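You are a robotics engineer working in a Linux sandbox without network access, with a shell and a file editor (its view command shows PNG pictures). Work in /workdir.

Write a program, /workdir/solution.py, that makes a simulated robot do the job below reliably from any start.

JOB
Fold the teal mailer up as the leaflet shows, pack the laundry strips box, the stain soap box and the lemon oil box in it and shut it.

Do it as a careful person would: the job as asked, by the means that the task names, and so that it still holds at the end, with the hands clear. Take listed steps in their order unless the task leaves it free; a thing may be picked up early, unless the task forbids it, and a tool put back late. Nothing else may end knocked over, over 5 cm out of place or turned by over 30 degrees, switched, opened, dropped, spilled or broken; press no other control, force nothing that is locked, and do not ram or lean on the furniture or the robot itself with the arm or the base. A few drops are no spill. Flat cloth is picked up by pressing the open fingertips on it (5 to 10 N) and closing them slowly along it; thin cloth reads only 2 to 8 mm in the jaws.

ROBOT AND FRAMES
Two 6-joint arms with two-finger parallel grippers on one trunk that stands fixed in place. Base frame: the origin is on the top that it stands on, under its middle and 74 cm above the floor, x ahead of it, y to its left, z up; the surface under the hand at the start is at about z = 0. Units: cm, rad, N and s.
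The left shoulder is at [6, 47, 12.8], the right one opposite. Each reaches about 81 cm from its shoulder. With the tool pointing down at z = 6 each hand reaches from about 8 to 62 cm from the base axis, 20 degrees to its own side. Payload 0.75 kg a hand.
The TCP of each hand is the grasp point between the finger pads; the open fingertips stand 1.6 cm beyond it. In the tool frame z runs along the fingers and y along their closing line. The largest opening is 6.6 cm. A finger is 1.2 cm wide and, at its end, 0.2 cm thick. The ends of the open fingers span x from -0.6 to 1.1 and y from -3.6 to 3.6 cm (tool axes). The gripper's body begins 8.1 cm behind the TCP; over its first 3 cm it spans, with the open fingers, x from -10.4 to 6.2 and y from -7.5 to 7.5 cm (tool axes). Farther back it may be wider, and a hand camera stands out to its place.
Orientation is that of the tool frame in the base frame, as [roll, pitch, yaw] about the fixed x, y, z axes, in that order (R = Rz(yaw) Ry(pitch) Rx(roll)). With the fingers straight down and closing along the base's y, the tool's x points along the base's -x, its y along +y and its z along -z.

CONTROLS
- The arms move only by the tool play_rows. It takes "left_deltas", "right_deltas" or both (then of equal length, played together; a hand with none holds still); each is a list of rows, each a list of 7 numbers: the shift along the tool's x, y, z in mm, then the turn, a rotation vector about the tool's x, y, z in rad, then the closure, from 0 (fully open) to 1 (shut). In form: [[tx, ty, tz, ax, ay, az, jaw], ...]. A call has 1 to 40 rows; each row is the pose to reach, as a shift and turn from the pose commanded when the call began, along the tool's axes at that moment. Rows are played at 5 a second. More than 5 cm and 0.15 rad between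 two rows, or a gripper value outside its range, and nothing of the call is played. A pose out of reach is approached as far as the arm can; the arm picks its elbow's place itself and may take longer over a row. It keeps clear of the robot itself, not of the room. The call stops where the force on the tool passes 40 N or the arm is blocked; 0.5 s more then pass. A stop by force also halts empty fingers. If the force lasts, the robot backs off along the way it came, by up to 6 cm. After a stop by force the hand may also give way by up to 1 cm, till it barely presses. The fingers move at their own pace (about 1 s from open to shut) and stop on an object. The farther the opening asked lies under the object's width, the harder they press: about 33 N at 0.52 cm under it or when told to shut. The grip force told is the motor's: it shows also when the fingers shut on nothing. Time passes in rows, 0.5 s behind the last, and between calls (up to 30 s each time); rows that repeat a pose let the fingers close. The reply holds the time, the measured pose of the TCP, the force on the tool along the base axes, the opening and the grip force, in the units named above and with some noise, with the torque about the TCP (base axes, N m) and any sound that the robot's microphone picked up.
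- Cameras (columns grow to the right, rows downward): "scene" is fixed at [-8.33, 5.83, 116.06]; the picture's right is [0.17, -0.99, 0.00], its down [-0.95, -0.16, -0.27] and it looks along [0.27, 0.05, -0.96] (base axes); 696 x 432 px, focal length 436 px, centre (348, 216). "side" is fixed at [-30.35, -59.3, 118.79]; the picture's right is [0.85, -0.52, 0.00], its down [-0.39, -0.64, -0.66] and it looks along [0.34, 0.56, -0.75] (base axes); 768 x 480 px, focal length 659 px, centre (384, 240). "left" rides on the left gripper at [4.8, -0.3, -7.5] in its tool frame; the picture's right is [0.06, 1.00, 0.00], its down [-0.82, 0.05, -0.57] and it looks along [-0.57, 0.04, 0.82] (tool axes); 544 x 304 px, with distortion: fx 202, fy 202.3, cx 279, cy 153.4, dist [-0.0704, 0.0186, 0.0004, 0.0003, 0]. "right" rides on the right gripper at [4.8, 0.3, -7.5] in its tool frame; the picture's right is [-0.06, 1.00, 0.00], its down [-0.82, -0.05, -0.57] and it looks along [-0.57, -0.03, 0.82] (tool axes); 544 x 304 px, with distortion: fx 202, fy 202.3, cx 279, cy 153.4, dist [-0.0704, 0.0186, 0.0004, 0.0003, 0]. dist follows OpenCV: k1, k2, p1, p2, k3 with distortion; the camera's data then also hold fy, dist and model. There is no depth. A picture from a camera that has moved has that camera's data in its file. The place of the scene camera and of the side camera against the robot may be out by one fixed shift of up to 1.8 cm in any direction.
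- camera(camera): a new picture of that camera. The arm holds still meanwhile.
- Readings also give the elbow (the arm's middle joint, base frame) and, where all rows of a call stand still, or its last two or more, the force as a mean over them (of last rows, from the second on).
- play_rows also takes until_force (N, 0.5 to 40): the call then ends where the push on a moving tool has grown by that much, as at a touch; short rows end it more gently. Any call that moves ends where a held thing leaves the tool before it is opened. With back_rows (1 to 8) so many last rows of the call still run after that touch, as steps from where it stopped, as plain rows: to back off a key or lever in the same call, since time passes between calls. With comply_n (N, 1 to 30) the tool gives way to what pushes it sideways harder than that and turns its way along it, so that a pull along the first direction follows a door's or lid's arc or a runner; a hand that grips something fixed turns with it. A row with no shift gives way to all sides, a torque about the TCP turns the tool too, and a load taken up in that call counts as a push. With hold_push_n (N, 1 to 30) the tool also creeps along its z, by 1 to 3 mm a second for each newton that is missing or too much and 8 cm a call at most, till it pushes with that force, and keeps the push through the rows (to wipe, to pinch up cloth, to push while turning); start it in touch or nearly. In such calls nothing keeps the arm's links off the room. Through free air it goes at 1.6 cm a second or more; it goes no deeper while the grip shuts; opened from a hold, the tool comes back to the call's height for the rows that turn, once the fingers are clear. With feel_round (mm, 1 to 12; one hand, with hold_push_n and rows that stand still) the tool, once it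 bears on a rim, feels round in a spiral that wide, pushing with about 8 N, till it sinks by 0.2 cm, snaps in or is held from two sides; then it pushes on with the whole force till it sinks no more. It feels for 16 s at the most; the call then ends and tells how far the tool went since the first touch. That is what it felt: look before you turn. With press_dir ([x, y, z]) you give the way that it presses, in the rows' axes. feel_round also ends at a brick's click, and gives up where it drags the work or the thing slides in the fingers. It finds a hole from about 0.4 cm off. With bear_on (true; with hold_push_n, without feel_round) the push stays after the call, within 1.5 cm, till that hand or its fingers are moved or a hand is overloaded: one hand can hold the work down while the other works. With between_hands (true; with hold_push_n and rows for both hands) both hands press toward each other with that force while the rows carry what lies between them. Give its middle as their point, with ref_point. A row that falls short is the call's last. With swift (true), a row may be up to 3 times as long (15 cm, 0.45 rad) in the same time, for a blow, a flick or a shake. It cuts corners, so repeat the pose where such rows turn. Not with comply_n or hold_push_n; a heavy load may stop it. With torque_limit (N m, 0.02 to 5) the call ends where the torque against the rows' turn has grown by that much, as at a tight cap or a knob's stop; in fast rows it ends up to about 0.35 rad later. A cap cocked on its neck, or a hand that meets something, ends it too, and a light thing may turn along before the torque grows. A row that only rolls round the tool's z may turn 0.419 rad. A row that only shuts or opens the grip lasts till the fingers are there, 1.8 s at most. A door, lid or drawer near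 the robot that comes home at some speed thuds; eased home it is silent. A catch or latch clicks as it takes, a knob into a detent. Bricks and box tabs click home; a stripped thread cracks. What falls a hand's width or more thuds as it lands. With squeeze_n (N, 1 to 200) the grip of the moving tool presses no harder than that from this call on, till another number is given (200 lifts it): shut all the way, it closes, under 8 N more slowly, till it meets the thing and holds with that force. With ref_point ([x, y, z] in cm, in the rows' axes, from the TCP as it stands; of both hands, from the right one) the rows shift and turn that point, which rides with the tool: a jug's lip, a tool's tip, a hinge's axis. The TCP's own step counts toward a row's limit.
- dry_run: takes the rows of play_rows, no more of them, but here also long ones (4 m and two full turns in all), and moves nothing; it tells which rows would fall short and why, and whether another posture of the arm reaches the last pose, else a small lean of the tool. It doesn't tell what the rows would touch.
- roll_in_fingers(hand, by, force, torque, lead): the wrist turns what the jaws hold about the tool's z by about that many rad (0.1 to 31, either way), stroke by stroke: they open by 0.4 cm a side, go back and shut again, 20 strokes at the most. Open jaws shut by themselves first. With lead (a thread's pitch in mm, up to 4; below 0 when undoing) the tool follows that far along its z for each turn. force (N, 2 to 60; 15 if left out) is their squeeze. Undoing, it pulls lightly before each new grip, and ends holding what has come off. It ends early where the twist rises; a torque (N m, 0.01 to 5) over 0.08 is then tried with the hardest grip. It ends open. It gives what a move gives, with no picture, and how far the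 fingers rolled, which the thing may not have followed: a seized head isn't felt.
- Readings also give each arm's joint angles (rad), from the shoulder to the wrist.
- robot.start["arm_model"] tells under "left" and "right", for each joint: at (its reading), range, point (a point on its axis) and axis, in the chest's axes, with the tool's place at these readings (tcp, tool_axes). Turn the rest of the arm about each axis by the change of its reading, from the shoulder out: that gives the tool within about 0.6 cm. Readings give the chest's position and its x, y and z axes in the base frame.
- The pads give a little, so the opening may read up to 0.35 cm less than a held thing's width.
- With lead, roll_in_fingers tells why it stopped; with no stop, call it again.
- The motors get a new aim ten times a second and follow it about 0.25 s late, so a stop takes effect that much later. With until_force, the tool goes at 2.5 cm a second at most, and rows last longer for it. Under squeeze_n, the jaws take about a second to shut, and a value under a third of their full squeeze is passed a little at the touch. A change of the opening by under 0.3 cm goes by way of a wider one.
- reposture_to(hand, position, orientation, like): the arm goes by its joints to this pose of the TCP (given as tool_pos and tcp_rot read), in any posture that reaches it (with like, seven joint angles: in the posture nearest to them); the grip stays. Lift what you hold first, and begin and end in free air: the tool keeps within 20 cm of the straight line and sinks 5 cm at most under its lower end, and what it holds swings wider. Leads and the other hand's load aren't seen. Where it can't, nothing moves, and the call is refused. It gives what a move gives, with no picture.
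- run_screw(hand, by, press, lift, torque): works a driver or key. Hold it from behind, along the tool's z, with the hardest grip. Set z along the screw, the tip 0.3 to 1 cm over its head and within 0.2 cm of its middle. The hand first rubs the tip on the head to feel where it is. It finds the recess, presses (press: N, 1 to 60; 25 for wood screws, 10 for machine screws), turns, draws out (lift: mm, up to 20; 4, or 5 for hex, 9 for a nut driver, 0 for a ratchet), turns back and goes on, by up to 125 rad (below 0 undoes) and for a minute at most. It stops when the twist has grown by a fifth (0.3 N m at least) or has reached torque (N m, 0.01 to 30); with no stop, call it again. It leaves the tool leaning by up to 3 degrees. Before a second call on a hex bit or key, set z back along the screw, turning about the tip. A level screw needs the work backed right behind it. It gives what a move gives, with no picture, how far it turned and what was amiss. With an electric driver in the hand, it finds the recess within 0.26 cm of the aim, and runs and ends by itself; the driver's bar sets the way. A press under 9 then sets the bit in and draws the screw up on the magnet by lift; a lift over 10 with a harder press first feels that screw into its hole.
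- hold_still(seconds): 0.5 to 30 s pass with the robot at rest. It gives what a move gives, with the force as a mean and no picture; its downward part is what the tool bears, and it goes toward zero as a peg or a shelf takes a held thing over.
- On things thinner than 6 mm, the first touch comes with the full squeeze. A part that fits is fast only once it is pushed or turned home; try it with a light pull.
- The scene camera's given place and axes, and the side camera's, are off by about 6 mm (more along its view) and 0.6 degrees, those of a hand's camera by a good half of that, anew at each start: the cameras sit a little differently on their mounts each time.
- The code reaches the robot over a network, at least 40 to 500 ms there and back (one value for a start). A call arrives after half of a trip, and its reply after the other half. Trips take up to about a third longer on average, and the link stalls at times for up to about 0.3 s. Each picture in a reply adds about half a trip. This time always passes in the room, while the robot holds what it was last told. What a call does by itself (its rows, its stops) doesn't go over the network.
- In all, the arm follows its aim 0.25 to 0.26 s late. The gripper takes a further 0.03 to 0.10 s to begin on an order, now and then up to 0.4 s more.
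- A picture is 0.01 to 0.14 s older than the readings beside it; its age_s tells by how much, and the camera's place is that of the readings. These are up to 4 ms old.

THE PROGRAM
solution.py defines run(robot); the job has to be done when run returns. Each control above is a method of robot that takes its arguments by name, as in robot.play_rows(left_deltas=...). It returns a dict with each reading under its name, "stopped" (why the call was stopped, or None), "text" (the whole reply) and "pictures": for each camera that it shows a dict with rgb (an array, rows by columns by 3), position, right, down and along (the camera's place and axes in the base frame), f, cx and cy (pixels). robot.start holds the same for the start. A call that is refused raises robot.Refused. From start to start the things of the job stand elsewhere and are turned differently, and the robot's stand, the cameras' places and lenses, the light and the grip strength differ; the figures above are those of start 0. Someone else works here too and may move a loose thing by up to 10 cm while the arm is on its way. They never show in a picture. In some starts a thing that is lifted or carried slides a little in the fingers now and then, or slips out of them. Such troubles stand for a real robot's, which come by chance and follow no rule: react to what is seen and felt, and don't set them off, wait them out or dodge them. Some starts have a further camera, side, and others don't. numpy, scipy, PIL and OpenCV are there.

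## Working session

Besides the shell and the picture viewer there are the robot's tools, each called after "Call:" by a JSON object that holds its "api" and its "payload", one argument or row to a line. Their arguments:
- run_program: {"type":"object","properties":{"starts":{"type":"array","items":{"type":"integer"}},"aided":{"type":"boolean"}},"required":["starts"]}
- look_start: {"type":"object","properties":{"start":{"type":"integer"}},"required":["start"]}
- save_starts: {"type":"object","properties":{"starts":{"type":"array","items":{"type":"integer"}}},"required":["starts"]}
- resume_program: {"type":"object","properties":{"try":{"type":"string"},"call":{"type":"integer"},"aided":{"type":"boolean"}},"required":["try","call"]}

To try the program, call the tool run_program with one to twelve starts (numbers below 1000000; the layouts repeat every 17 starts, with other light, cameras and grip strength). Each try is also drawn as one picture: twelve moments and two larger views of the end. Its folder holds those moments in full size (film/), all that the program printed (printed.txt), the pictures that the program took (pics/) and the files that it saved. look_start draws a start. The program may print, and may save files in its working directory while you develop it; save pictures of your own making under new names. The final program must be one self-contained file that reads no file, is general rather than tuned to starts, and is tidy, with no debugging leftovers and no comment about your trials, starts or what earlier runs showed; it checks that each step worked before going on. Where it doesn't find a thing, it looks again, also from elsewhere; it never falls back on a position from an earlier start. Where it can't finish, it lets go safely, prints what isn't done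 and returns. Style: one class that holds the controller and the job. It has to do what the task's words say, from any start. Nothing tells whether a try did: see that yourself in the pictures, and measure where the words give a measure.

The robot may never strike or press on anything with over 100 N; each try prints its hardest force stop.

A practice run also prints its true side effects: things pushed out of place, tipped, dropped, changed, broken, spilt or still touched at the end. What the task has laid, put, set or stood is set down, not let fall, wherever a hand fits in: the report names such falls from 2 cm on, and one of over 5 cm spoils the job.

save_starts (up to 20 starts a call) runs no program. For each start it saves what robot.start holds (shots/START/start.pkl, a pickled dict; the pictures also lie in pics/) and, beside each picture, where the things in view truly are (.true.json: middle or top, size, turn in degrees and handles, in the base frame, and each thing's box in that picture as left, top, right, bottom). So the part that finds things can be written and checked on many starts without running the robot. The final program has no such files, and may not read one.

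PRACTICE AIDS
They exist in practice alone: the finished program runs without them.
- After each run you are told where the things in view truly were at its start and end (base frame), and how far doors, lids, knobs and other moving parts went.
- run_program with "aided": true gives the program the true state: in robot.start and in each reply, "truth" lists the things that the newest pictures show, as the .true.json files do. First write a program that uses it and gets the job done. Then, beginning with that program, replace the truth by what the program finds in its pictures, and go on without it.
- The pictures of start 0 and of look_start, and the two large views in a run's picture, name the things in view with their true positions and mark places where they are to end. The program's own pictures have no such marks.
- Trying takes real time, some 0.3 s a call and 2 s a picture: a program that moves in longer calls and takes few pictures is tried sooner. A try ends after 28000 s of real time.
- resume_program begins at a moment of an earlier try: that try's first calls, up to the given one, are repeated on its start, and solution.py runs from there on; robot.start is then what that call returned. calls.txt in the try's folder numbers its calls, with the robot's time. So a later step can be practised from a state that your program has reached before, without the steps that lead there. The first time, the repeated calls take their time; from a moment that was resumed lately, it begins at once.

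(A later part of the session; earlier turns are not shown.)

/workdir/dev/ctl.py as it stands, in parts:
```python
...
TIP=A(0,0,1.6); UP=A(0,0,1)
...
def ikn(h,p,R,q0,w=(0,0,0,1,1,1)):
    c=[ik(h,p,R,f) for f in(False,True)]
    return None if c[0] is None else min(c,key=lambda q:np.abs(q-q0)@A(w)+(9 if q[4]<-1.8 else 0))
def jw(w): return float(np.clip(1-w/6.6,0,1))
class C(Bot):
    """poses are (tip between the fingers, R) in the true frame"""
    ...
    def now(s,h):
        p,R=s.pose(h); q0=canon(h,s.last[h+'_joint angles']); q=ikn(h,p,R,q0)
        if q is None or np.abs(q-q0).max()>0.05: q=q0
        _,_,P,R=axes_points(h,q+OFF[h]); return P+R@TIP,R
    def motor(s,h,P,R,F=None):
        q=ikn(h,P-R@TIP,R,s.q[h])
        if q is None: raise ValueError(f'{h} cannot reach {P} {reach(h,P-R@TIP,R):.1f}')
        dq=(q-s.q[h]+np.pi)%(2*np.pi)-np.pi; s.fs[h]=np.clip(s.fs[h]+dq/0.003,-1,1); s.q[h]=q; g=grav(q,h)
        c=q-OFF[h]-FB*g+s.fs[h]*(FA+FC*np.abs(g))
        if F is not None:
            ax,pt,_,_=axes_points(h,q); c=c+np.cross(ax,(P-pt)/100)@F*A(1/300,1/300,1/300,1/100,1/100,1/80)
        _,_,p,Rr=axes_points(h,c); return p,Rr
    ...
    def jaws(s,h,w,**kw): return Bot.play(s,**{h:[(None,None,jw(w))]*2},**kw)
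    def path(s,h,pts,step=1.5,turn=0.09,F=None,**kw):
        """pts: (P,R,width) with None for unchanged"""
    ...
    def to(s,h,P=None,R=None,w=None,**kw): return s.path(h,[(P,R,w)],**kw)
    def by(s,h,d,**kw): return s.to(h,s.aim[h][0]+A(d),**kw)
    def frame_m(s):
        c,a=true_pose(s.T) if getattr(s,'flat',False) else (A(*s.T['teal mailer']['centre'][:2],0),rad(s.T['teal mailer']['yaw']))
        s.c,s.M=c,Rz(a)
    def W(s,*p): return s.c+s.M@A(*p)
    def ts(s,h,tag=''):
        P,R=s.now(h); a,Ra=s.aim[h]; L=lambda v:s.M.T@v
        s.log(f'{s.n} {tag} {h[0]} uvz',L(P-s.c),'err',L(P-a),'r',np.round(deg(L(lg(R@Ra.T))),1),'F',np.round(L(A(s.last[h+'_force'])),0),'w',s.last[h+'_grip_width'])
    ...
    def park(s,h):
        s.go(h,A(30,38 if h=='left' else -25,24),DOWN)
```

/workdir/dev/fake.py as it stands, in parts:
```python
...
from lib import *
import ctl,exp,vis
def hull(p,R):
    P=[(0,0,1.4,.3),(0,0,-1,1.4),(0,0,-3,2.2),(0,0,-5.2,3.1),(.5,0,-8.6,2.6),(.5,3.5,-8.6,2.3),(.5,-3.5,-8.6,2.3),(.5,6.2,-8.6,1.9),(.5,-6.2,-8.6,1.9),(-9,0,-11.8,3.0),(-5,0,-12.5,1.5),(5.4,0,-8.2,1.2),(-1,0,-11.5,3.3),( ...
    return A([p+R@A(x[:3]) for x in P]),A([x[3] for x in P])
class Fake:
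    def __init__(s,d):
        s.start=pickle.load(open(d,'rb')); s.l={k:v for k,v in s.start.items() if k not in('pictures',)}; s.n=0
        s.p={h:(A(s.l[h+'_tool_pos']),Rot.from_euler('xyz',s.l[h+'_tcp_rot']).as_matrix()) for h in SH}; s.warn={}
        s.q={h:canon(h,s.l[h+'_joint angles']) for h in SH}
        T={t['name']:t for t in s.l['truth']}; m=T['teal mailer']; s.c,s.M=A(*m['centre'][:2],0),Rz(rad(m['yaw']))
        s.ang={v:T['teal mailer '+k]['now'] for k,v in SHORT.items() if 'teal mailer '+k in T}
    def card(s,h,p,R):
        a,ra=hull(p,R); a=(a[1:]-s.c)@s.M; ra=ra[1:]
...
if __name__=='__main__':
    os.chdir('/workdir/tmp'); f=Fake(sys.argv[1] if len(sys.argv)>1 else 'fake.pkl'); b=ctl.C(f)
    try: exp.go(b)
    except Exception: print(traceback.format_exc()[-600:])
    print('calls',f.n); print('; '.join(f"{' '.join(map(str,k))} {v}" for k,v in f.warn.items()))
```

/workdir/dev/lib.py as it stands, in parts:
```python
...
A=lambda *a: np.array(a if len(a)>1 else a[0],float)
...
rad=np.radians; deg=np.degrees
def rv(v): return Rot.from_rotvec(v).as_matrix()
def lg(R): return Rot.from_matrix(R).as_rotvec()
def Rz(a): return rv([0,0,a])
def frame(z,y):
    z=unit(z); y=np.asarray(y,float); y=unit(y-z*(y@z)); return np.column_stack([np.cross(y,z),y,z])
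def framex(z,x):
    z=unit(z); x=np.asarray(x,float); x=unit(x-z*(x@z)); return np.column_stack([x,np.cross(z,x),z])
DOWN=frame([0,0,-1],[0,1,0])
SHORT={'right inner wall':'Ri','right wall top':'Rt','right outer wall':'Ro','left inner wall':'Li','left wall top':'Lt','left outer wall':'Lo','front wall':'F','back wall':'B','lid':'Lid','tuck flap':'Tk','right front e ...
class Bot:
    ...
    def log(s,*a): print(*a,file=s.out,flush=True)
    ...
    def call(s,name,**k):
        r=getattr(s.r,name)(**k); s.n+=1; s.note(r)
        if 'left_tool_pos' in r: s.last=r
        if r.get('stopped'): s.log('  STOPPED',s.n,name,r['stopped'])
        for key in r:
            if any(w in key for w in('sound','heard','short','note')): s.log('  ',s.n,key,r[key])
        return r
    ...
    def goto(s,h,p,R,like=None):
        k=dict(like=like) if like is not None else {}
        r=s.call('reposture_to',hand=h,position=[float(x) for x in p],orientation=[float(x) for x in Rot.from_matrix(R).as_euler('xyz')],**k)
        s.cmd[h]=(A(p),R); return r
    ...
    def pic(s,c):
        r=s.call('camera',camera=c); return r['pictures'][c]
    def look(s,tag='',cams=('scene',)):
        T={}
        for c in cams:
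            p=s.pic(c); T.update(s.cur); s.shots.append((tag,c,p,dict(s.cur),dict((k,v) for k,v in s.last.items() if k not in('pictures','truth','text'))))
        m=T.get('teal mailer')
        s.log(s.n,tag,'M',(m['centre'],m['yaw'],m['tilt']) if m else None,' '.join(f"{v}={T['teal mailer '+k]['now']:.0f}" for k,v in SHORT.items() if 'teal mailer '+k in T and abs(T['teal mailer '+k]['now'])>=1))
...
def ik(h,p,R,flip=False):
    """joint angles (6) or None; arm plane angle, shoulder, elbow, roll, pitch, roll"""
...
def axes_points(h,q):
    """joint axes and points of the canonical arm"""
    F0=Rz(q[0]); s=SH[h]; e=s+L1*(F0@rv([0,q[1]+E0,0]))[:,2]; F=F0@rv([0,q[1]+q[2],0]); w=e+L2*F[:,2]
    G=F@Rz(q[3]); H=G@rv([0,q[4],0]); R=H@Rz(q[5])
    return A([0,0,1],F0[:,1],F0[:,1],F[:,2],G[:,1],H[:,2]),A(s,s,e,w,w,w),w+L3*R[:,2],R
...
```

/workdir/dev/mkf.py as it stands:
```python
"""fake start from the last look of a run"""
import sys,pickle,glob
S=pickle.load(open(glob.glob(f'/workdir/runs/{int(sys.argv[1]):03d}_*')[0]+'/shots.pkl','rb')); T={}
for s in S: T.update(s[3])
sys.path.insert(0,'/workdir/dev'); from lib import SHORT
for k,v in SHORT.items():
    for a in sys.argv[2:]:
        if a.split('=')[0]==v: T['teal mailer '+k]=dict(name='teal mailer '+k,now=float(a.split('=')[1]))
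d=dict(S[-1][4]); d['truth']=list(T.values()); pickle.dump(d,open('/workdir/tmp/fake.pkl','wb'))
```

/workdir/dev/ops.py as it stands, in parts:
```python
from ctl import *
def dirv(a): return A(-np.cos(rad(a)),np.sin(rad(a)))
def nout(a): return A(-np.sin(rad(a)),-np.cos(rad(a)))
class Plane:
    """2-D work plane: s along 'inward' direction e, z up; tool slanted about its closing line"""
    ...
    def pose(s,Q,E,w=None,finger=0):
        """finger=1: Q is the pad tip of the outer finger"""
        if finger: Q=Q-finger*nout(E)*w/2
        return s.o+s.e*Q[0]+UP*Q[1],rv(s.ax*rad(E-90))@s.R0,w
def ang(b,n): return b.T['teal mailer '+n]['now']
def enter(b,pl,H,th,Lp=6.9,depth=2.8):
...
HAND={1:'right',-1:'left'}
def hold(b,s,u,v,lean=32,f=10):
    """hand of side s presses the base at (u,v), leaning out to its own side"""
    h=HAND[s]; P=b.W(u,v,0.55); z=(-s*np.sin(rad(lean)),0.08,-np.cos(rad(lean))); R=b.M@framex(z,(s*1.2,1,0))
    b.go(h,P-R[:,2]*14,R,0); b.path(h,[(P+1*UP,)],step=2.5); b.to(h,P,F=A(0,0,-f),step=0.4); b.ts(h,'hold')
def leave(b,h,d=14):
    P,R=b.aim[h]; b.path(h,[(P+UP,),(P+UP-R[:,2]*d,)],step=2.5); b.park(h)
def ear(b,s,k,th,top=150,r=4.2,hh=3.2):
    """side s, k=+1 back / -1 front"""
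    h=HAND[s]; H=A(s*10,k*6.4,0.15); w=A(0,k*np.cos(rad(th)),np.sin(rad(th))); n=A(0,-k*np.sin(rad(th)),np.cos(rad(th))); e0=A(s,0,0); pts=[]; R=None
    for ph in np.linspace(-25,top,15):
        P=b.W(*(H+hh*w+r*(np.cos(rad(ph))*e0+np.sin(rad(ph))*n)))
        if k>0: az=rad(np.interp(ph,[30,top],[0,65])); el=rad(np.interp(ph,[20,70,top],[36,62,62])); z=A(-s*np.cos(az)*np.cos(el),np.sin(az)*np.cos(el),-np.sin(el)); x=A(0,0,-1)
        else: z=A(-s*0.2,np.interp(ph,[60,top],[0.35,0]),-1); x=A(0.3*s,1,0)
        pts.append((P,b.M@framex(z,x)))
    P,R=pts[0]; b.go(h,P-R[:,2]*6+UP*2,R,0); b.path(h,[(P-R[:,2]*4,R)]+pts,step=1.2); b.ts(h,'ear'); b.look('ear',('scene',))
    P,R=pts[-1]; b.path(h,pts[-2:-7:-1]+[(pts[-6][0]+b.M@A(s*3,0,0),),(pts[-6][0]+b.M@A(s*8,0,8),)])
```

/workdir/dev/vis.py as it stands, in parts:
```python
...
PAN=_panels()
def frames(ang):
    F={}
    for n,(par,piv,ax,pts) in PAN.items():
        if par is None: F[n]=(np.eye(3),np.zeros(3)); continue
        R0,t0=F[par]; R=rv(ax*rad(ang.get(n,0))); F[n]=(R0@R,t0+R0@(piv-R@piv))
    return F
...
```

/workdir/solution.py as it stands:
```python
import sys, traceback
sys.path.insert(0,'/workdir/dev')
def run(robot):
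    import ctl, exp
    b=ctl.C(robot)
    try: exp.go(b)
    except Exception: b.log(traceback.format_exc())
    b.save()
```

View /workdir/tmp/v.png

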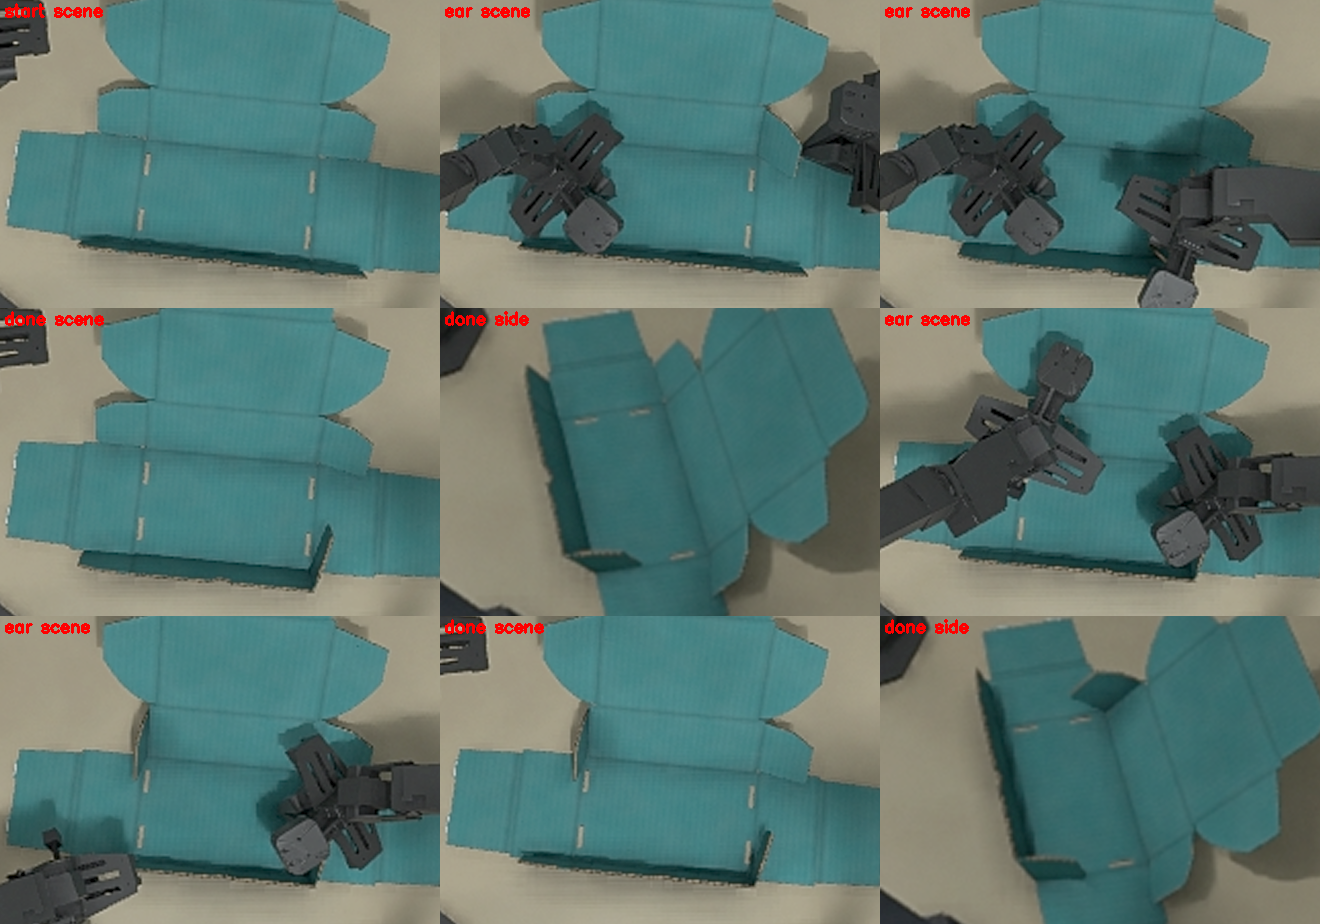

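```bash
cd /workdir; sed -n '95,97p;115,117p' runs/025_start2/calls.txt | cut -c1-300; cat runs/025_start2/printed.txt | head; python - <<'E'
import pickle
S=pickle.load(open('/workdir/runs/025_start2/shots.pkl','rb'))
for s in S[3:4]+S[8:9]: print(s[0],{k:v for k,v in s[4].items() if 'joint' in k or k in('stopped','time_s')}, [k for k in s[4]])
E
```

```text
95 111.6 s reposture_to
96 114.8 s play_rows
97 114.8 s camera
115 158.8 s reposture_to
116 161.1 s play_rows
117 161.1 s camera
ear {'stopped': None, 'time_s': 114.8, 'left_joint angles': [0.731, -0.003, 0.0, 2.505, 1.023, 0.471, -2.742], 'right_joint angles': [1.1, 0.258, 0.0, 2.101, -1.372, -0.115, 1.283], "right joints allow a turn about the tool's z of": [1.92, -4.363]} ['stopped', 'time_s', 'left_tool_pos', 'left_tcp_rot', 'left_force', 'left_wrist_torque', 'left_grip_width', 'left_gripper_force', 'left_joint angles', 'left_elbow', 'right_tool_pos', 'right_tcp_rot', 'right_force', 'right_wrist_torque', 'right_grip_width', 'right_gripper_force', 'right_joint angles', 'right_elbow', 'right hand out of reach, approached as far as the arm can', "right joints allow a turn about the tool's z of", 'chest position', 'chest axes']
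ear {'stopped': None, 'time_s': 161.1, 'left_joint angles': [1.262, -0.578, 0.0, 2.801, -0.342, 0.565, -1.538], 'right_joint angles': [1.288, 0.553, 0.0, 1.599, -0.117, 0.45, -0.716], "left joints allow a turn about the tool's z of": [0.698, 0.0]} ['stopped', 'time_s', 'left_tool_pos', 'left_tcp_rot', 'left_force', 'left_wrist_torque', 'left_grip_width', 'left_gripper_force', 'left_joint angles', 'left_elbow', 'left hand out of reach, approached as far as the arm can', 'right_tool_pos', 'right_tcp_rot', 'right_force', 'right_wrist_torque', 'right_grip_width', 'right_gripper_force', 'right_joint angles', 'right_elbow', "left joints allow a turn about the tool's z of", 'chest position', 'chest axes']
```

```bash
cd /workdir; python - <<'E'
s=open('dev/lib.py').read()
s=s.replace("'short','note')","'short','note','out of reach')")
open('dev/lib.py','w').write(s)
s=open('dev/ops.py').read()
s=s.replace("az=rad(np.interp(ph,[30,top],[0,65])); el=rad(np.interp(ph,[20,70,top],[36,62,62]))","az=rad(np.interp(ph,[45,top],[-5,65])); el=rad(np.interp(ph,[10,65,top],[38,65,62]))")
s+='''
def carry(b,h,c,yaw,th,u=0,r=4.6):
    """pinch the standing front wall and slide the mailer"""
    pl=Plane(b,h,(u,-6.4),(0,1),slant=12); H=A(0,.15); P,R,_=pl.pose(H+dirv(th)*r,th)
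    b.go(h,P-R[:,2]*8,R,3.5); b.to(h,P); b.jaws(h,0)
    T=Rz(rad(yaw))@b.M.T; P2=A(*c,0)+T@(P-b.c); b.to(h,P2,T@R); b.jaws(h,3.5); b.to(h,P2-(T@R)[:,2]*8); b.park(h); b.look('moved',('scene',)); b.frame_m()
'''
open('dev/ops.py','w').write(s)
E
cat > dev/exp.py <<'E'
from ops import *
def go(b):
    b.look('start',('scene',)); b.frame_m(); F=70; B=53
    carry(b,'left',(27,11),-90,72)
    for s,k,th in((1,1,B),(-1,-1,F)):
        hold(b,-s,-s*5,0); ear(b,s,k,th)
        b.park(HAND[s]); leave(b,HAND[-s]); b.look('done',('scene',)); b.frame_m()
E
python dev/mkf.py 25; python dev/fake.py;tail -1 runs/025_start2/calls.txt
```

```text
calls 33
16 right q [ 1.26  0.42  1.58  2.92 -0.73 -2.6 ]; 18 right q [ 1.21  0.04  1.84  3.01 -0.83 -2.79]; 25 right table -0.1; 27 left eLF (-0.6, 2)
123 168.9 s camera
```

Call:
{"api": "resume_program", "payload": {
  "try": "025_start2",
  "call": 123,
  "aided": true
}}

```text
start 2: the program ran to its end; ended at 234 s after 33 calls; force stops 0; side effects: none; picture: runs/026_start2/film.png
truly, at the start (base frame, cm): teal mailer middle [10.8, 20.3, 0.2], turned -111.0 degrees; laundry strips box middle [27.7, -22.1, 1.7], turned -76.0 degrees; teal mailer inside top [11.2, 20.2, 0.3], turned -111.0 degrees; stain soap box middle [18.9, -24.3, 1.8], turned -76.0 degrees; lemon oil box middle [10.7, -26.4, 1.8], turned -76.0 degrees; teal mailer tuck flap middle [38.0, 9.8, 0.2], turned to -0.0 degrees (shut 90.0, open 0.0); teal mailer lid middle [29.2, 13.2, 0.2], turned to -0.0 degrees (shut 90.0, open 0.0); teal mailer right lid wing middle [25.0, 2.1, 0.2], turned to 0.0 degrees (shut 90.0, open 0.0); teal mailer left lid wing middle [33.6, 24.2, 0.2], turned to 0.0 degrees (shut 90.0, open 0.0); teal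 mailer back wall middle [20.1, 16.7, 0.2], turned to -0.0 degrees (shut 90.0, open 0.0); small black board middle [19.2, -24.3, 0.5], turned -76.0 degrees; teal mailer right back ear middle [15.3, 4.8, 0.2], turned to 0.0 degrees (shut 90.0, open 0.0); teal mailer left back ear middle [24.6, 28.8, 0.2], turned to 0.0 degrees (shut 90.0, open 0.0); teal mailer right outer wall middle [5.8, 7.4, 0.2], turned to 0.0 degrees (shut 90.0, open 0.0); teal mailer left outer wall middle [15.9, 33.3, 0.2], turned to 0.0 degrees (shut 90.0, open 0.0); teal mailer right wall top middle [4.4, 3.8, 0.2], turned to 0.0 degrees (shut 90.0, open 0.0)
truly, at the end (base frame, cm): teal mailer middle [26.1, 13.4, 0.2], turned -101.0 degrees; laundry strips box middle [27.7, -22.1, 1.7], turned -76.0 degrees; teal mailer inside top [26.5, 13.3, 0.3], turned -101.0 degrees; stain soap box middle [18.9, -24.3, 1.8], turned -76.0 degrees; lemon oil box middle [10.7, -26.4, 1.8], turned -76.0 degrees; teal mailer left lid wing middle [40.8, 22.0, 12.1], turned to 39.5 degrees (shut 90.0, open 0.0); teal mailer left inner wall middle [30.3, 34.6, 0.2], turned to 0.0 degrees (shut 90.0, open 0.0); teal mailer left back ear middle [34.2, 22.9, 4.5], turned to 72.4 degrees (shut 90.0, open 0.0); teal mailer left wall top middle [29.5, 30.9, 0.2], turned to 0.0 degrees (shut 90.0, open 0.0); teal mailer left front ear middle [20.2, 27.7, 2.8], turned to -3.9 degrees (shut 90.0, open 0.0); small black board middle [19.2, -24.3, 0.5], turned -76.0 degrees; teal mailer left outer wall middle [28.8, 27.0, 0.2], turned to -0.0 degrees (shut 90.0, open 0.0); teal mailer right lid wing middle [37.7, -1.0, 11.1], turned to 0.6 degrees (shut 90.0, open 0.0); teal mailer right inner wall middle [22.0,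 -7.8, 0.2], turned to -0.0 degrees (shut 90.0, open 0.0); teal mailer lid middle [40.0, 10.7, 11.1], turned to -0.5 degrees (shut 90.0, open 0.0); teal mailer tuck flap middle [45.3, 9.6, 18.7], turned to 0.0 degrees (shut 90.0, open 0.0)
truly, parts that move: teal mailer tuck flap turns from 90 (shut) to 0 (open) degrees: -0 at the start, -0 to -0 on the way, 0 at the end; teal mailer lid turns from 90 (shut) to 0 (open) degrees: -0 at the start, -0.5 to 0.1 on the way, -0.5 at the end; teal mailer right lid wing turns from 90 (shut) to 0 (open) degrees: 0 at the start, 0 to 0.7 on the way, 0.6 at the end; teal mailer left lid wing turns from 90 (shut) to 0 (open) degrees: 0 at the start, 0 to 40 on the way, 39.5 at the end; teal mailer back wall turns from 90 (shut) to 0 (open) degrees: -0 at the start, -0 to 63.8 on the way, 55 at the end; teal mailer right back ear turns from 90 (shut) to 0 (open) degrees: 0 at the start, 0 to 80.2 on the way, 38.7 at the end; teal mailer left back ear turns from 90 (shut) to 0 (open) degrees: 0 at the start, 0 to 142.5 on the way, 72.4 at the end; teal mailer right outer wall turns from 90 (shut) to 0 (open) degrees: 0 at the start, 0 to 0.7 on the way, 0 at the end
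```

```bash
cd /workdir; python dev/view.py -k side,scene -n 3 -w 440 -s 50; tail -1 runs/026_start2/calls.txt
```

```text
/workdir/runs/026_start2
1 start M ([25.6, 13.7, 0.2], -99.0, 0) eLF=-2 eLB=73 wL=40
10 moved M ([25.6, 13.7, 0.2], -99.0, 0) eLF=-2 eLB=73 wL=40
14 hold l uvz [-4.96  0.07  0.81] err [0.04 0.07 0.26] r [ 0.4 -0.3  0.2] F [-7. -4. 21.] w 0.0
   16 right hand out of reach, approached as far as the arm can row 22 (row 22: joint 4, 6 at its end (1 is at the shoulder); short by 0.5 cm and 0.087 rad)
16 ear r uvz [11.1   5.2   5.15] err [ 4.73 -1.45  1.18] r [-2.3 -1.8 50.7] F [ 6. -2. -0.] w 0.0
17 ear M ([25.6, 13.6, 0.2], -99.0, 0) F=54 B=53 eLF=-2 eRB=80 eLB=73
22 done M ([25.5, 13.6, 0.2], -99.0, 0) eLF=-2 eLB=73 wL=40
25 hold r uvz [5.05 0.02 0.51] err [ 0.05  0.02 -0.04] r [-0.   0.   0.4] F [ 2. -1. 17.] w 0.0
27 ear l uvz [-6.33 -5.49  3.96] err [0.04 0.03 0.08] r [-0.1 -0.1 -0.1] F [-3. -2. -1.] w 0.0
28 ear M ([26.2, 13.4, 0.2], -101.0, 0) F=53 B=55 eRF=-1 eLF=-4 eRB=39 eLB=72
33 done M ([26.1, 13.4, 0.2], -101.0, 0) eLF=-4 eLB=72 wL=40

156 234.4 s camera
```

View /workdir/runs/026_start2/film.png

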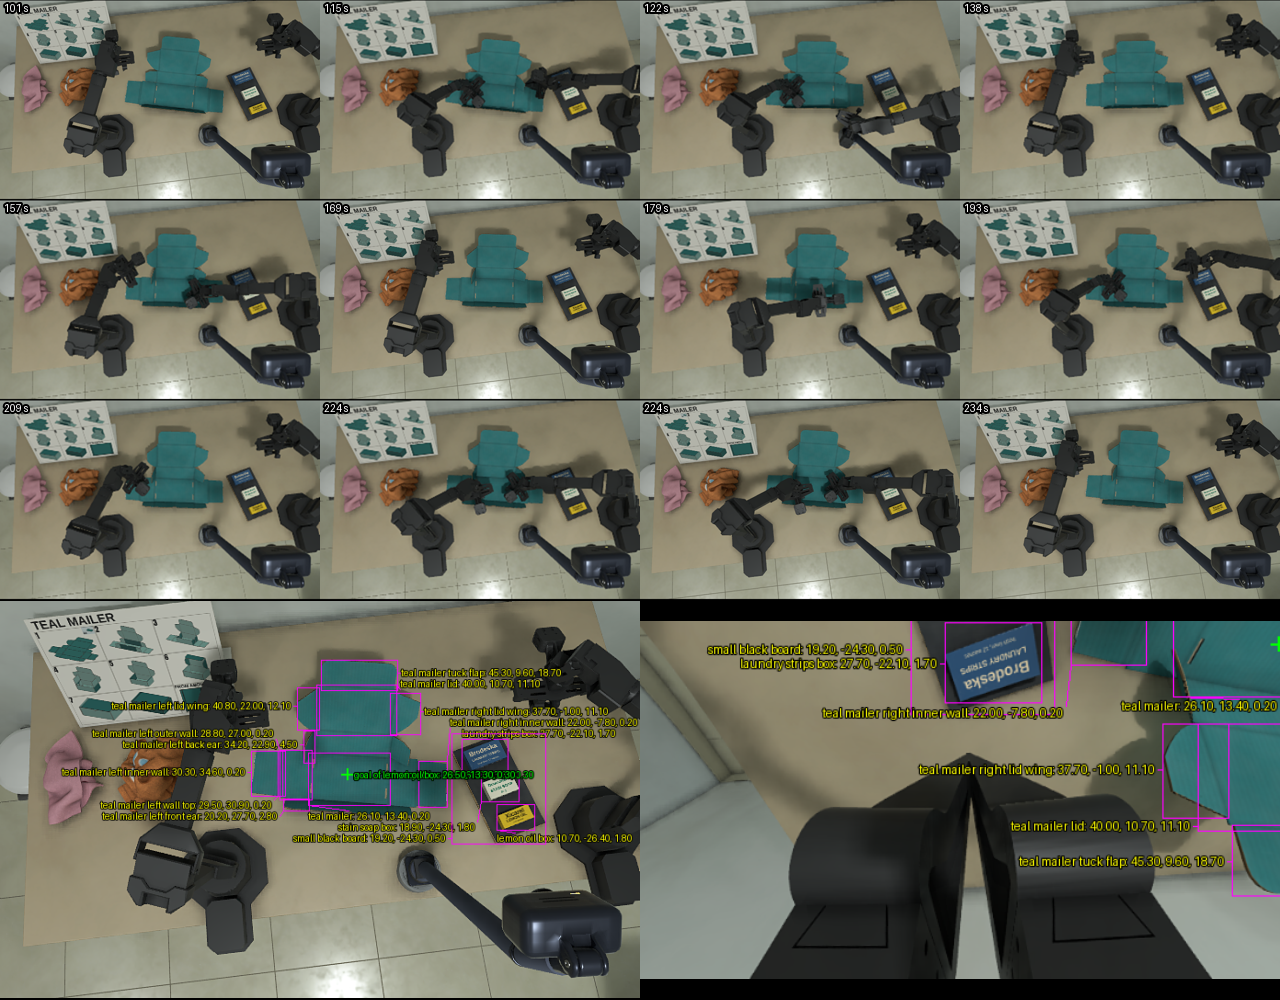

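```bash
cd /workdir; paste <(sed -n '84,123p' runs/025_start2/calls.txt) <(sed -n '84,123p' runs/026_start2/calls.txt) | awk '{printf "%s:%s/%s ", $1,$2,$6}'; head -3 runs/026_start2/calls.txt; cat runs/026_start2/printed.txt
```

```text
84:98.6/98.6 85:100.6/100.6 86:100.7/100.7 87:100.8/100.8 88:101.2/101.2 89:101.3/101.3 90:101.4/101.4 91:102.8/102.8 92:105.6/105.6 93:107.4/107.4 94:108.5/108.5 95:111.6/111.5 96:114.8/114.8 97:114.8/114.9 98:119.3/119.3 99:122.4/122.5 100:127.5/127.4 101:127.6/127.5 102:131.0/130.9 103:133.0/132.9 104:135.0/134.9 105:137.8/137.7 106:137.9/137.8 107:138.0/137.9 108:139.9/139.8 109:141.7/141.6 110:142.9/142.8 111:145.6/145.5 112:152.4/152.3 113:152.5/152.3 114:156.9/156.8 115:158.8/158.7 116:161.1/160.9 117:161.1/160.9 118:162.7/162.4 119:164.7/164.4 120:166.8/166.5 121:168.8/168.5 122:168.8/168.6 123:168.9/168.7 1 1.4 s play_rows
2 4.3 s play_rows
3 5.5 s play_rows
```

```bash
cd /workdir; cat > dev/nav.py <<'E'
from ctl import *
import vis
HULL=A([(0,0,1.2,.5),(0,0,-1,1.4),(0,0,-3,2.2),(0,0,-5.2,3.1),(.5,0,-8.6,2.6),(.5,3.5,-8.6,2.3),(.5,-3.5,-8.6,2.3),(.5,6.2,-8.6,1.9),(.5,-6.2,-8.6,1.9),(-9,0,-11.8,3.2),(-5,0,-12.5,1.8),(5.4,0,-8.2,1.2),(-1,0,-11.5,3.3),(-1,0,-16,3.3),(0,0,-20,3.6)])
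QLO=A(-3.0,-1.75,0.15,-2.98,-1.78,-2.98); QHI=A(3.0,1.18,2.75,2.98,2.15,2.98)
def _grid(pts,d=1.5):
    lo,hi=pts[:,:2].min(0),pts[:,:2].max(0); poly=pts[:,:2].astype(np.float32)
    G=[(u,v,.15) for u in np.arange(lo[0]+.3,hi[0],d) for v in np.arange(lo[1]+.3,hi[1],d) if cv2.pointPolygonTest(poly,(float(u),float(v)),False)>0]
    return np.vstack([A(G).reshape(-1,3)]+[np.linspace(a,b,int(np.linalg.norm(a-b)/d)+1,endpoint=False) for a,b in zip(pts,np.roll(pts,-1,0))])
GRID={n:_grid(p[3]) for n,p in vis.PAN.items()}
def spheres(h,q,w=0):
    ax,pt,P,R=axes_points(h,q); S=[P+HULL[:,:3]@R.T,np.linspace(pt[3],pt[2],7)[1:]]; r=[HULL[:,3],np.full(6,3.8)]
    if w>1: S.append(P+A([(0,k*(w/2+y),z) for k in(1,-1) for y,z in((0,1.2),(.6,-1),(1,-3.5))])@R.T); r.append([.5,1.1,1.7]*2)
    return np.vstack(S),np.concatenate(r)
def gap(a,b): return (np.linalg.norm(a[0][:,None]-b[0],axis=2)-a[1][:,None]-b[1]).min()
OTHER={'left':'right','right':'left'}
class N(C):
    def __init__(s,robot):
        super().__init__(robot); s.ang={}
    def look(s,tag='',cams=('scene',)):
        for c in cams:
            p=s.pic(c); s.shots.append((tag,c,p,dict(s.cur),dict((k,v) for k,v in s.last.items() if k not in('pictures','truth','text'))))
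            s.ang.update({v:s.cur['teal mailer '+k]['now'] for k,v in SHORT.items() if 'teal mailer '+k in s.cur})
        m=s.T['teal mailer']; s.frame_m()
        s.log(s.n,tag,'M',m['centre'][:2],m['yaw'],m['tilt'] or '',' '.join(f"{k}={v:.0f}" for k,v in s.ang.items() if abs(v-getattr(s,'told',{}).get(k,0))>=1)); s.told=dict(s.ang)
    def cloud(s):
        X=np.vstack([GRID[n]@R.T+t for n,(R,t) in vis.frames(s.ang).items()]); return s.c+X@s.M.T,np.full(len(X),0.3)
    def track(s,h,poses):
        """joint path for poses, on the wrist branch with the most room"""
        best=(-9,None)
        for flip in(False,True):
            Q=[ik(h,poses[0][0]-poses[0][1]@TIP,poses[0][1],flip)]
            for p in poses[1:]:
                if Q[-1] is not None: Q.append(ikn(h,p[0]-p[1]@TIP,p[1],Q[-1]))
            if Q[-1] is None: raise ValueError(f'{h} cannot reach {poses[len(Q)-1][0]}')
            Q=np.unwrap(A(Q),axis=0); m=min((Q-QLO).min(),(QHI-Q).min(),np.abs(Q[:,4]).min()-0.22,0.3)-0.01*flip
            if m>best[0]: best=(m,Q)
        return best
    def dense(s,pts,a=None):
        out=[]; a=a or pts[0]
        for w in pts:
            b=(a[0] if w[0] is None else A(w[0]),a[1] if len(w)<2 or w[1] is None else w[1]); d=lg(a[1].T@b[1]); n=int(max(np.linalg.norm(b[0]-a[0])/2,np.linalg.norm(d)/.1))+1
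            out+=[(a[0]+(b[0]-a[0])*j/n,a[1]@rv(d*j/n)) for j in range(1,n+1)]; a=b
        return out
    def room(s,h,q0,q1,obs,w):
        S=[spheres(h,q0+(q1-q0)*t,w) for t in np.linspace(0,1,16)]
        g=A([min(gap(a,obs),(a[0][:,2]-a[1]).min()-1.5) for a in S]); return (g-np.minimum(np.linspace(g[0]-.3,g[0]+12,16),np.minimum(np.linspace(g[-1]+12,g[-1]-.3,16),2.5))).min()
    def goq(s,h,q):
        _,_,P,R=axes_points(h,q); P=P+R@TIP; s.fs[h]=np.clip(s.fs[h]+(q-s.q[h])/0.003,-1,1); s.q[h]=q; j=q*(A(-1,1,1,-1,1,-1) if h=='left' else 1)
        s.aim[h]=(P,R); s.goto(h,*s.motor(h,P,R),like=[float(x) for x in(j[0],j[1],0,*j[2:])])
    def reach_q(s,h,q,w=None):
        o=OTHER[h]; a,c=s.cloud(),spheres(o,s.q[o],6.6*(1-s.jaw[o])); obs=np.vstack([a[0],c[0]]),np.r_[a[1],c[1]]; q0=s.q[h]; ww=max(w or 0,6.6*(1-s.jaw[h]))
        via=[]
        if s.room(h,q0,q,obs,ww)<0:
            sg=1 if h=='left' else -1; cands=[]
            for t in(0.5,0,1):
                for up in(0.3,0.6):
                    for out in(0,0.35): cands.append([q0+(q-q0)*t+A(sg*out,-up,0,0,0,0)])
            cands+=[[q0+A(sg*out,-up,0,0,0,0),q+A(sg*out,-up,0,0,0,0)] for up in(0.25,0.5) for out in(0,0.3)]
            sc=[min(s.room(h,x,y,obs,ww) for x,y in zip([q0]+v,v+[q])) for v in cands]; k=next((i for i,x in enumerate(sc) if x>=0),int(np.argmax(sc))); via=cands[k]
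            if sc[k]<0: s.log('  tight transit',h,round(sc[k],1))
        for v in via: s.goq(h,v)
        s.goq(h,q)
        if w is not None and abs(jw(w)-s.jaw[h])>0.01: s.jaws(h,w)
    def begin(s,h,pts,w=None):
        """go to pts[0] in a posture from which all pts can be run"""
        m,Q=s.track(h,s.dense(pts))
        if m<0: s.log('  joint margin',h,round(m,2),Q.min(0),Q.max(0),np.abs(Q[:,4]).min().round(2))
        s.reach_q(h,Q[0],w)
    def go(s,h,P,R,w=None): s.begin(h,[(A(P),R)],w)
    def park(s,h): s.go(h,A(30,42 if h=='left' else -28,24),DOWN)
E
python - <<'E'
s=open('/workdir/dev/ops.py').read()
s=s.replace("from ctl import *","from nav import *")
s=s.replace("b.go(h,P-R[:,2]*14,R,0); b.path(h,[(P+1*UP,)],step=2.5)","b.begin(h,[(P-R[:,2]*11,R),(P,R)],0); b.path(h,[(P+1*UP,)],step=2.5)")
s=s.replace("def leave(b,h,d=14)","def leave(b,h,d=10)")
s=s.replace("b.go(h,P-R[:,2]*6+UP*2,R,0); b.path(h,[(P-R[:,2]*4,R)]+pts,step=1.2)","pre=[(P-R[:,2]*6+UP*2,R),(P-R[:,2]*4,R)]; b.begin(h,pre+pts,0); b.path(h,pre[1:]+pts,step=1.2)")
s=s.replace("return b.T['teal mailer '+n]['now']","return b.ang[n]")
open('/workdir/dev/ops.py','w').write(s)
s=open('/workdir/solution.py').read().replace("import ctl, exp","import nav, exp").replace("ctl.C(","nav.N("); open('/workdir/solution.py','w').write(s)
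s=open('/workdir/dev/fake.py').read().replace("import ctl,exp,vis","import ctl,exp,vis,nav").replace("b=ctl.C(f)","b=nav.N(f)").replace("    print('calls',f.n)","    print(''.join(l for l in open('log.txt') if l.startswith('  ')),'calls',f.n)"); open('/workdir/dev/fake.py','w').write(s)
E
cat > dev/exp.py <<'E'
from ops import *
def go(b):
    b.ang.update(F=70,B=52); b.look('start',('scene',))
    carry(b,'left',(27,11),-90,72)
    for s in(1,-1):
        hold(b,-s,-s*5,0); ear(b,s,1,b.ang['B']); ear(b,s,-1,b.ang['F'])
        b.park(HAND[s]); leave(b,HAND[-s]); b.look('done',('scene',))
E
python dev/mkf.py 24 F=70 B=52; python - <<'E'
import pickle
d=pickle.load(open('/workdir/tmp/fake.pkl','rb'))
for t in d['truth']:
    if t['name']=='teal mailer': t['centre']=[27,11,.2]; t['yaw']=-90
pickle.dump(d,open('/workdir/tmp/fake.pkl','wb'))
E
time python dev/fake.py
```

```text
 calls 41
31 left eLB (-0.6, 2); 35 left eLF (-0.3, 2)
real	0m1.448s
user	0m1.450s
sys	0m0.149s
```

Call:
{"api": "resume_program", "payload": {
  "try": "024_start2",
  "call": 87,
  "aided": true
}}

```text
start 2: the program ran to its end; ended at 189 s after 41 calls; force stops 0; side effects: none; picture: runs/027_start2/film.png
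truly, at the start (base frame, cm): teal mailer middle [10.8, 20.3, 0.2], turned -111.0 degrees; laundry strips box middle [27.7, -22.1, 1.7], turned -76.0 degrees; teal mailer inside top [11.2, 20.2, 0.3], turned -111.0 degrees; stain soap box middle [18.9, -24.3, 1.8], turned -76.0 degrees; lemon oil box middle [10.7, -26.4, 1.8], turned -76.0 degrees; teal mailer tuck flap middle [38.0, 9.8, 0.2], turned to -0.0 degrees (shut 90.0, open 0.0); teal mailer lid middle [29.2, 13.2, 0.2], turned to -0.0 degrees (shut 90.0, open 0.0); teal mailer right lid wing middle [25.0, 2.1, 0.2], turned to 0.0 degrees (shut 90.0, open 0.0); teal mailer left lid wing middle [33.6, 24.2, 0.2], turned to 0.0 degrees (shut 90.0, open 0.0); teal mailer back wall middle [20.1, 16.7, 0.2], turned to -0.0 degrees (shut 90.0, open 0.0); small black board middle [19.2, -24.3, 0.5], turned -76.0 degrees; teal mailer right back ear middle [15.3, 4.8, 0.2], turned to 0.0 degrees (shut 90.0, open 0.0); teal mailer left back ear middle [24.6, 28.8, 0.2], turned to 0.0 degrees (shut 90.0, open 0.0); teal mailer right outer wall middle [5.8, 7.4, 0.2], turned to 0.0 degrees (shut 90.0, open 0.0); teal mailer left outer wall middle [15.9, 33.3, 0.2], turned to 0.0 degrees (shut 90.0, open 0.0); teal mailer right wall top middle [4.4, 3.8, 0.2], turned to 0.0 degrees (shut 90.0, open 0.0)
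truly, at the end (base frame, cm): teal mailer middle [26.6, 11.0, 0.2], turned -92.0 degrees; laundry strips box middle [27.8, -22.4, 1.7], turned -76.0 degrees; teal mailer inside top [27.0, 11.0, 0.3], turned -92.0 degrees; stain soap box middle [18.9, -24.5, 1.8], turned -76.0 degrees; lemon oil box middle [10.7, -26.5, 1.8], turned -77.0 degrees; teal mailer left lid wing middle [41.1, 22.5, 11.0], turned to 0.3 degrees (shut 90.0, open 0.0); teal mailer left inner wall middle [27.2, 32.6, 0.2], turned to -0.0 degrees (shut 90.0, open 0.0); small black board middle [19.2, -24.4, 0.5], turned -77.0 degrees; teal mailer left wall top middle [27.1, 28.8, 0.2], turned to 0.0 degrees (shut 90.0, open 0.0); teal mailer left back ear middle [33.0, 21.2, 4.6], turned to 83.0 degrees (shut 90.0, open 0.0); teal mailer left front ear middle [22.0, 21.7, 4.3], turned to 78.6 degrees (shut 90.0, open 0.0); orange t-shirt middle [33.6, 62.3, 3.1]; teal mailer left outer wall middle [27.0, 24.9, 0.2], turned to 0.0 degrees (shut 90.0, open 0.0); teal mailer right inner wall middle [26.0, -10.6, 0.2], turned to -0.0 degrees (shut 90.0, open 0.0); teal mailer right lid wing middle [40.4, -1.3, 11.1], turned to 0.7 degrees (shut 90.0, open 0.0); teal mailer right wall top middle [26.1, -6.8, 0.2], turned to 0.0 degrees (shut 90.0, open 0.0)
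truly, parts that move: teal mailer tuck flap turns from 90 (shut) to 0 (open) degrees: -0 at the start, -0 to -0 on the way, 0 at the end; teal mailer lid turns from 90 (shut) to 0 (open) degrees: -0 at the start, -0.3 to 0.1 on the way, -0.3 at the end; teal mailer right lid wing turns from 90 (shut) to 0 (open) degrees: 0 at the start, 0 to 0.7 on the way, 0.7 at the end; teal mailer left lid wing turns from 90 (shut) to 0 (open) degrees: 0 at the start, 0 to 0.3 on the way, 0.3 at the end; teal mailer back wall turns from 90 (shut) to 0 (open) degrees: -0 at the start, -0 to 54.6 on the way, 54.4 at the end; teal mailer right back ear turns from 90 (shut) to 0 (open) degrees: 0 at the start, 0 to 151 on the way, 76.8 at the end; teal mailer left back ear turns from 90 (shut) to 0 (open) degrees: 0 at the start, 0 to 160.1 on the way, 83 at the end; teal mailer right outer wall turns from 90 (shut) to 0 (open) degrees: 0 at the start, 0 to 0.2 on the way, 0 at the end
```

```bash
cd /workdir; python dev/view.py -k side,scene -n 4 -w 340 -s 50; tail -1 runs/027_start2/calls.txt
```

```text
/workdir/runs/027_start2
1 start M [22.3, 14.1] -103.0  F=70 B=52 eLF=-1
10 moved M [26.9, 10.9] -91.0  
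14 hold l uvz [-5.11 -0.04  0.81] err [-0.11 -0.04  0.26] r [ 0.1 -0.3 -0.2] F [-10.  -5.  21.] w 0.0
16 ear r uvz [6.37 6.73 4.  ] err [0.01 0.02 0.03] r [ 0.   0.1 -0. ] F [ 6. -4. -1.] w 0.0
17 ear M [27.0, 10.8] -91.0  eRB=151
20 ear r uvz [ 6.44 -5.19  3.89] err [0.07 0.35 0.01] r [ 0.2  0.1 -0.2] F [ 6. -2.  0.] w 0.0
21 ear M [27.0, 10.8] -91.0  F=60 eRB=77 eRF=146
26 done M [27.0, 10.8] -91.0  
29 hold r uvz [5.55 1.41 0.53] err [ 0.55  1.41 -0.02] r [-0.1  0.1 -1.5] F [ 4.  2. 16.] w 0.0
31 ear l uvz [-6.44  6.84  4.01] err [-0.07  0.13  0.04] r [0.2 0.1 0.2] F [-4. -2. -0.] w 0.0
32 ear M [26.9, 10.9] -91.0  F=72 B=54 eLB=160 eRF=75
35 ear l uvz [-6.47 -5.32  3.89] err [-0.11  0.08  0.04] r [ 0.  -0.1 -0.2] F [-4. -1. -0.] w 0.0
36 ear M [26.9, 11.0] -91.0  F=74 eLF=155 eLB=83 eRF=73
41 done M [26.6, 11.0] -92.0  eLF=79

128 188.9 s camera
```

```bash
cd /workdir; cat >> dev/ops.py <<'E'
def edge(b,h,H,d,Lp,slant=0,t0=2.6,top=55,cl=1.3,f=12):
    """H hinge point (u,v), d outward"""
    M=b.M; H=b.W(*H,0.15); d=M@A(*d,0); ax=np.cross(d,UP)
    z=rv(d*rad(slant))@-UP; R=min((frame(z,s*d) for s in(1,-1)),key=lambda R:abs(ik(h,H,R)[5])); R=rv(-ax*rad(t0))@R
    P=H+d*(Lp+0.3-3.3); P[2]=0.6*abs(np.sin(rad(slant)))+0.3
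    b.go(h,P+5*UP,R,6.6); b.to(h,P+0.8*UP); b.to(h,P,F=A(0,0,-f),step=0.3); b.ts(h,'down')
    dz=b.now(h)[0][2]-P[2]; P=P-d*0.4
    b.path(h,[(P,R,6.6-cl)]*3,F=A(0,0,-f)); b.log('grip',b.last[h+'_gripper_force'])
    b.path(h,[(H+rv(ax*rad(a))@(P-H),rv(ax*rad(a))@R) for a in np.arange(3,top+.1,3)],F=A(0,0,-f)); g=b.last[h+'_gripper_force']; b.ts(h,f'top {g}')
    b.path(h,[(H+rv(ax*rad(a))@(P-H)+UP*dz,rv(ax*rad(a))@R) for a in np.arange(top,top-28,-4)]); b.to(h,w=6.6)
    b.by(h,-b.aim[h][1][:,2]*3+UP*4); b.look('rel',(h,)); return g>2
def chain(o,T,r,t=None):
    t=T/2 if t is None else t
    return A(0,.15)+7.09*dirv(o)+0.67*dirv(o+t)+r*dirv(o+T)
def sidewall(b,s,r=4.0):
    h=HAND[s]; k='R' if s>0 else 'L'; pl=Plane(b,h,(s*10.33,0),(-s,0)); T0=b.ang.get(k+'t',0)+b.ang[k+'i']; o0=b.ang.get(k+'o',0); pts=[]
    for o in np.linspace(o0,90,19):
        T=T0+(50-T0)*(o-o0)/(90-o0); th=o+T; E=np.interp(th,[45,100],[46,68]); d=np.interp(th,[45,85],[1.5,6.7-r])
        Q=chain(o,T,6.7)-d*dirv(max(th,E+24))+nout(th)*0.35; w=np.interp(th,[70,125],[0,6.6])
        pts.append(pl.pose(Q,E,w,-1))
    P,R,_=pts[0]; pre=[(P-pl.e*2+UP*5,R,0),(P-pl.e*2,R,0)]; p2=[]
    for T in np.linspace(50,180,27)[1:]:
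        E=np.interp(T,[120,175],[68,90]); Q=chain(90,T,r)+nout(90+T)*0.17; w=min(6.6,(Q[0]+0.17)/np.sin(rad(E))); p2.append(pl.pose(Q,E,w,-1))
    b.begin(h,pre+pts+p2,0); b.path(h,pre[1:]); cams=('side',h)
    for seg in(pts[:10],pts[10:],p2[:8],p2[8:16],p2[16:22],p2[22:]): b.path(h,seg); b.ts(h); b.look('sw',cams)
    b.jaws(h,0); b.log(b.last[h+'_grip_width']); b.look('shut',cams)
E
cat > dev/exp.py <<'E'
from ops import *
def go(b):
    b.ang.update(F=73,B=54,eRB=77,eRF=73,eLB=83,eLF=79,Li=0); b.look('start',('scene',))
    edge(b,'left',(-18.09,0),(-1,0),6.71); b.park('left'); b.look('lifted',('scene',))
    hold(b,1,4,0); sidewall(b,-1)
    b.jaws('left',3); b.by('left',(0,0,9)); b.look('open',('side','left'))
    b.park('left'); leave(b,'right'); b.look('end',('scene','side'))
E
python dev/mkf.py 27 Li=20; python dev/fake.py
```

```text
 calls 49
7 left eLF (-0.3, 6); 8 left eLF (-0.3, 6); 16 right eRF (-1.4, 5); 46 right eRF (-0.3, 5)
```

```bash
cd /workdir; python - <<'E'
s=open('/workdir/dev/nav.py').read()
a=s.index('HULL='); b=s.index('\n',a)
s=s[:a]+"HULL=A([(0,0,1.2,.5),(0,0,0,1),(0,0,-1.5,1.6),(0,0,-3.2,2.2),(0,0,-5.2,2.9),(-9,0,-11.8,3.0),(-5,0,-12.5,1.8),(5.4,0,-8.2,1.2),(-1,0,-11.5,3.3),(-1,0,-16,3.3),(0,0,-20,3.6)]+[(x,y,-8.6,1.4) for x in(-.8,1.8) for y in(-6.6,-4.6,-2.6,2.6,4.6,6.6)])"+s[b:]
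open('/workdir/dev/nav.py','w').write(s)
s=open('/workdir/dev/fake.py').read()
a=s.index('def hull'); b=s.index('class Fake')
s=s[:a]+"def hull(p,R): return p+nav.HULL[:,:3]@R.T,nav.HULL[:,3]\n"+s[b:]
open('/workdir/dev/fake.py','w').write(s)
s=open('/workdir/dev/ops.py').read()
a=s.index('def hold('); b=s.index('def leave(')
s=s[:a]+'''def swept(b,h,pts):
    S=[spheres(h,q,p[2] if len(p)>2 and p[2] else 0) for p in pts for q in[ik(h,p[0]-p[1]@TIP,p[1])]]; return np.vstack([a[0] for a in S]),np.concatenate([a[1] for a in S])
def hold(b,s,u,v,avoid,f=10):
    """hand of side s presses the base at (u,v), in the attitude with the most room"""
    h=HAND[s]; P=b.W(u,v,0.55); X,r=b.cloud(); X=X[X[:,2]>1.2]; card=X,np.full(len(X),0.2); best=(-99,)
    for ln in(0,8,16,24,32,40):
        for az in(0,-30,30)[:3 if ln else 1]:
            z=b.M@A(-s*np.cos(rad(az))*np.sin(rad(ln)),np.sin(rad(az))*np.sin(rad(ln)),-np.cos(rad(ln)))
            for ro in range(0,360,20):
                R=framex(z,Rz(rad(ro))[:,0]); Q=[ik(h,p-R@TIP,R) for p in(P,P+UP-z*9)]
                if Q[0] is None or Q[1] is None: continue
                Q=A(Q); m=min((Q-QLO).min(),(QHI-Q).min(),Q[:,4].min()-0.3,Q[:,2].min()-0.65)
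                if m<0.03: continue
                S=spheres(h,Q[0]); sc=min(gap(S,card),gap(S,avoid)-1.5,2)-0.01*ln-0.05*abs(Q[0][5])
                if sc>best[0]: best=(sc,R,ln,az,ro)
    R=best[1]; b.log('  hold',np.round(best[0],1),best[2:])
    b.begin(h,[(P+UP-R[:,2]*9,R),(P,R)],0); b.path(h,[(P+1*UP,)],step=2.5); b.to(h,P,F=A(0,0,-f),step=0.4); b.ts(h,'hold')
'''+s[b:]
s=s.replace("def leave(b,h,d=10)","def leave(b,h,d=9)")
s=s.replace("    b.begin(h,pre+pts+p2,0);","    hold(b,-s,-s*4,0,swept(b,h,(pts+p2)[::3])); b.begin(h,pre+pts+p2,0);")
open('/workdir/dev/ops.py','w').write(s)
E
sed -i 's/hold(b,1,4,0); //' dev/exp.py; time python dev/fake.py
```

```text
  hold 1.4 (24, -30, 100)
 calls 49
5 left Li (-0.4, 2); 7 left eLF (-0.4, 19); 8 left eLF (-0.2, 19)
real	0m1.300s
user	0m1.339s
sys	0m0.128s
```

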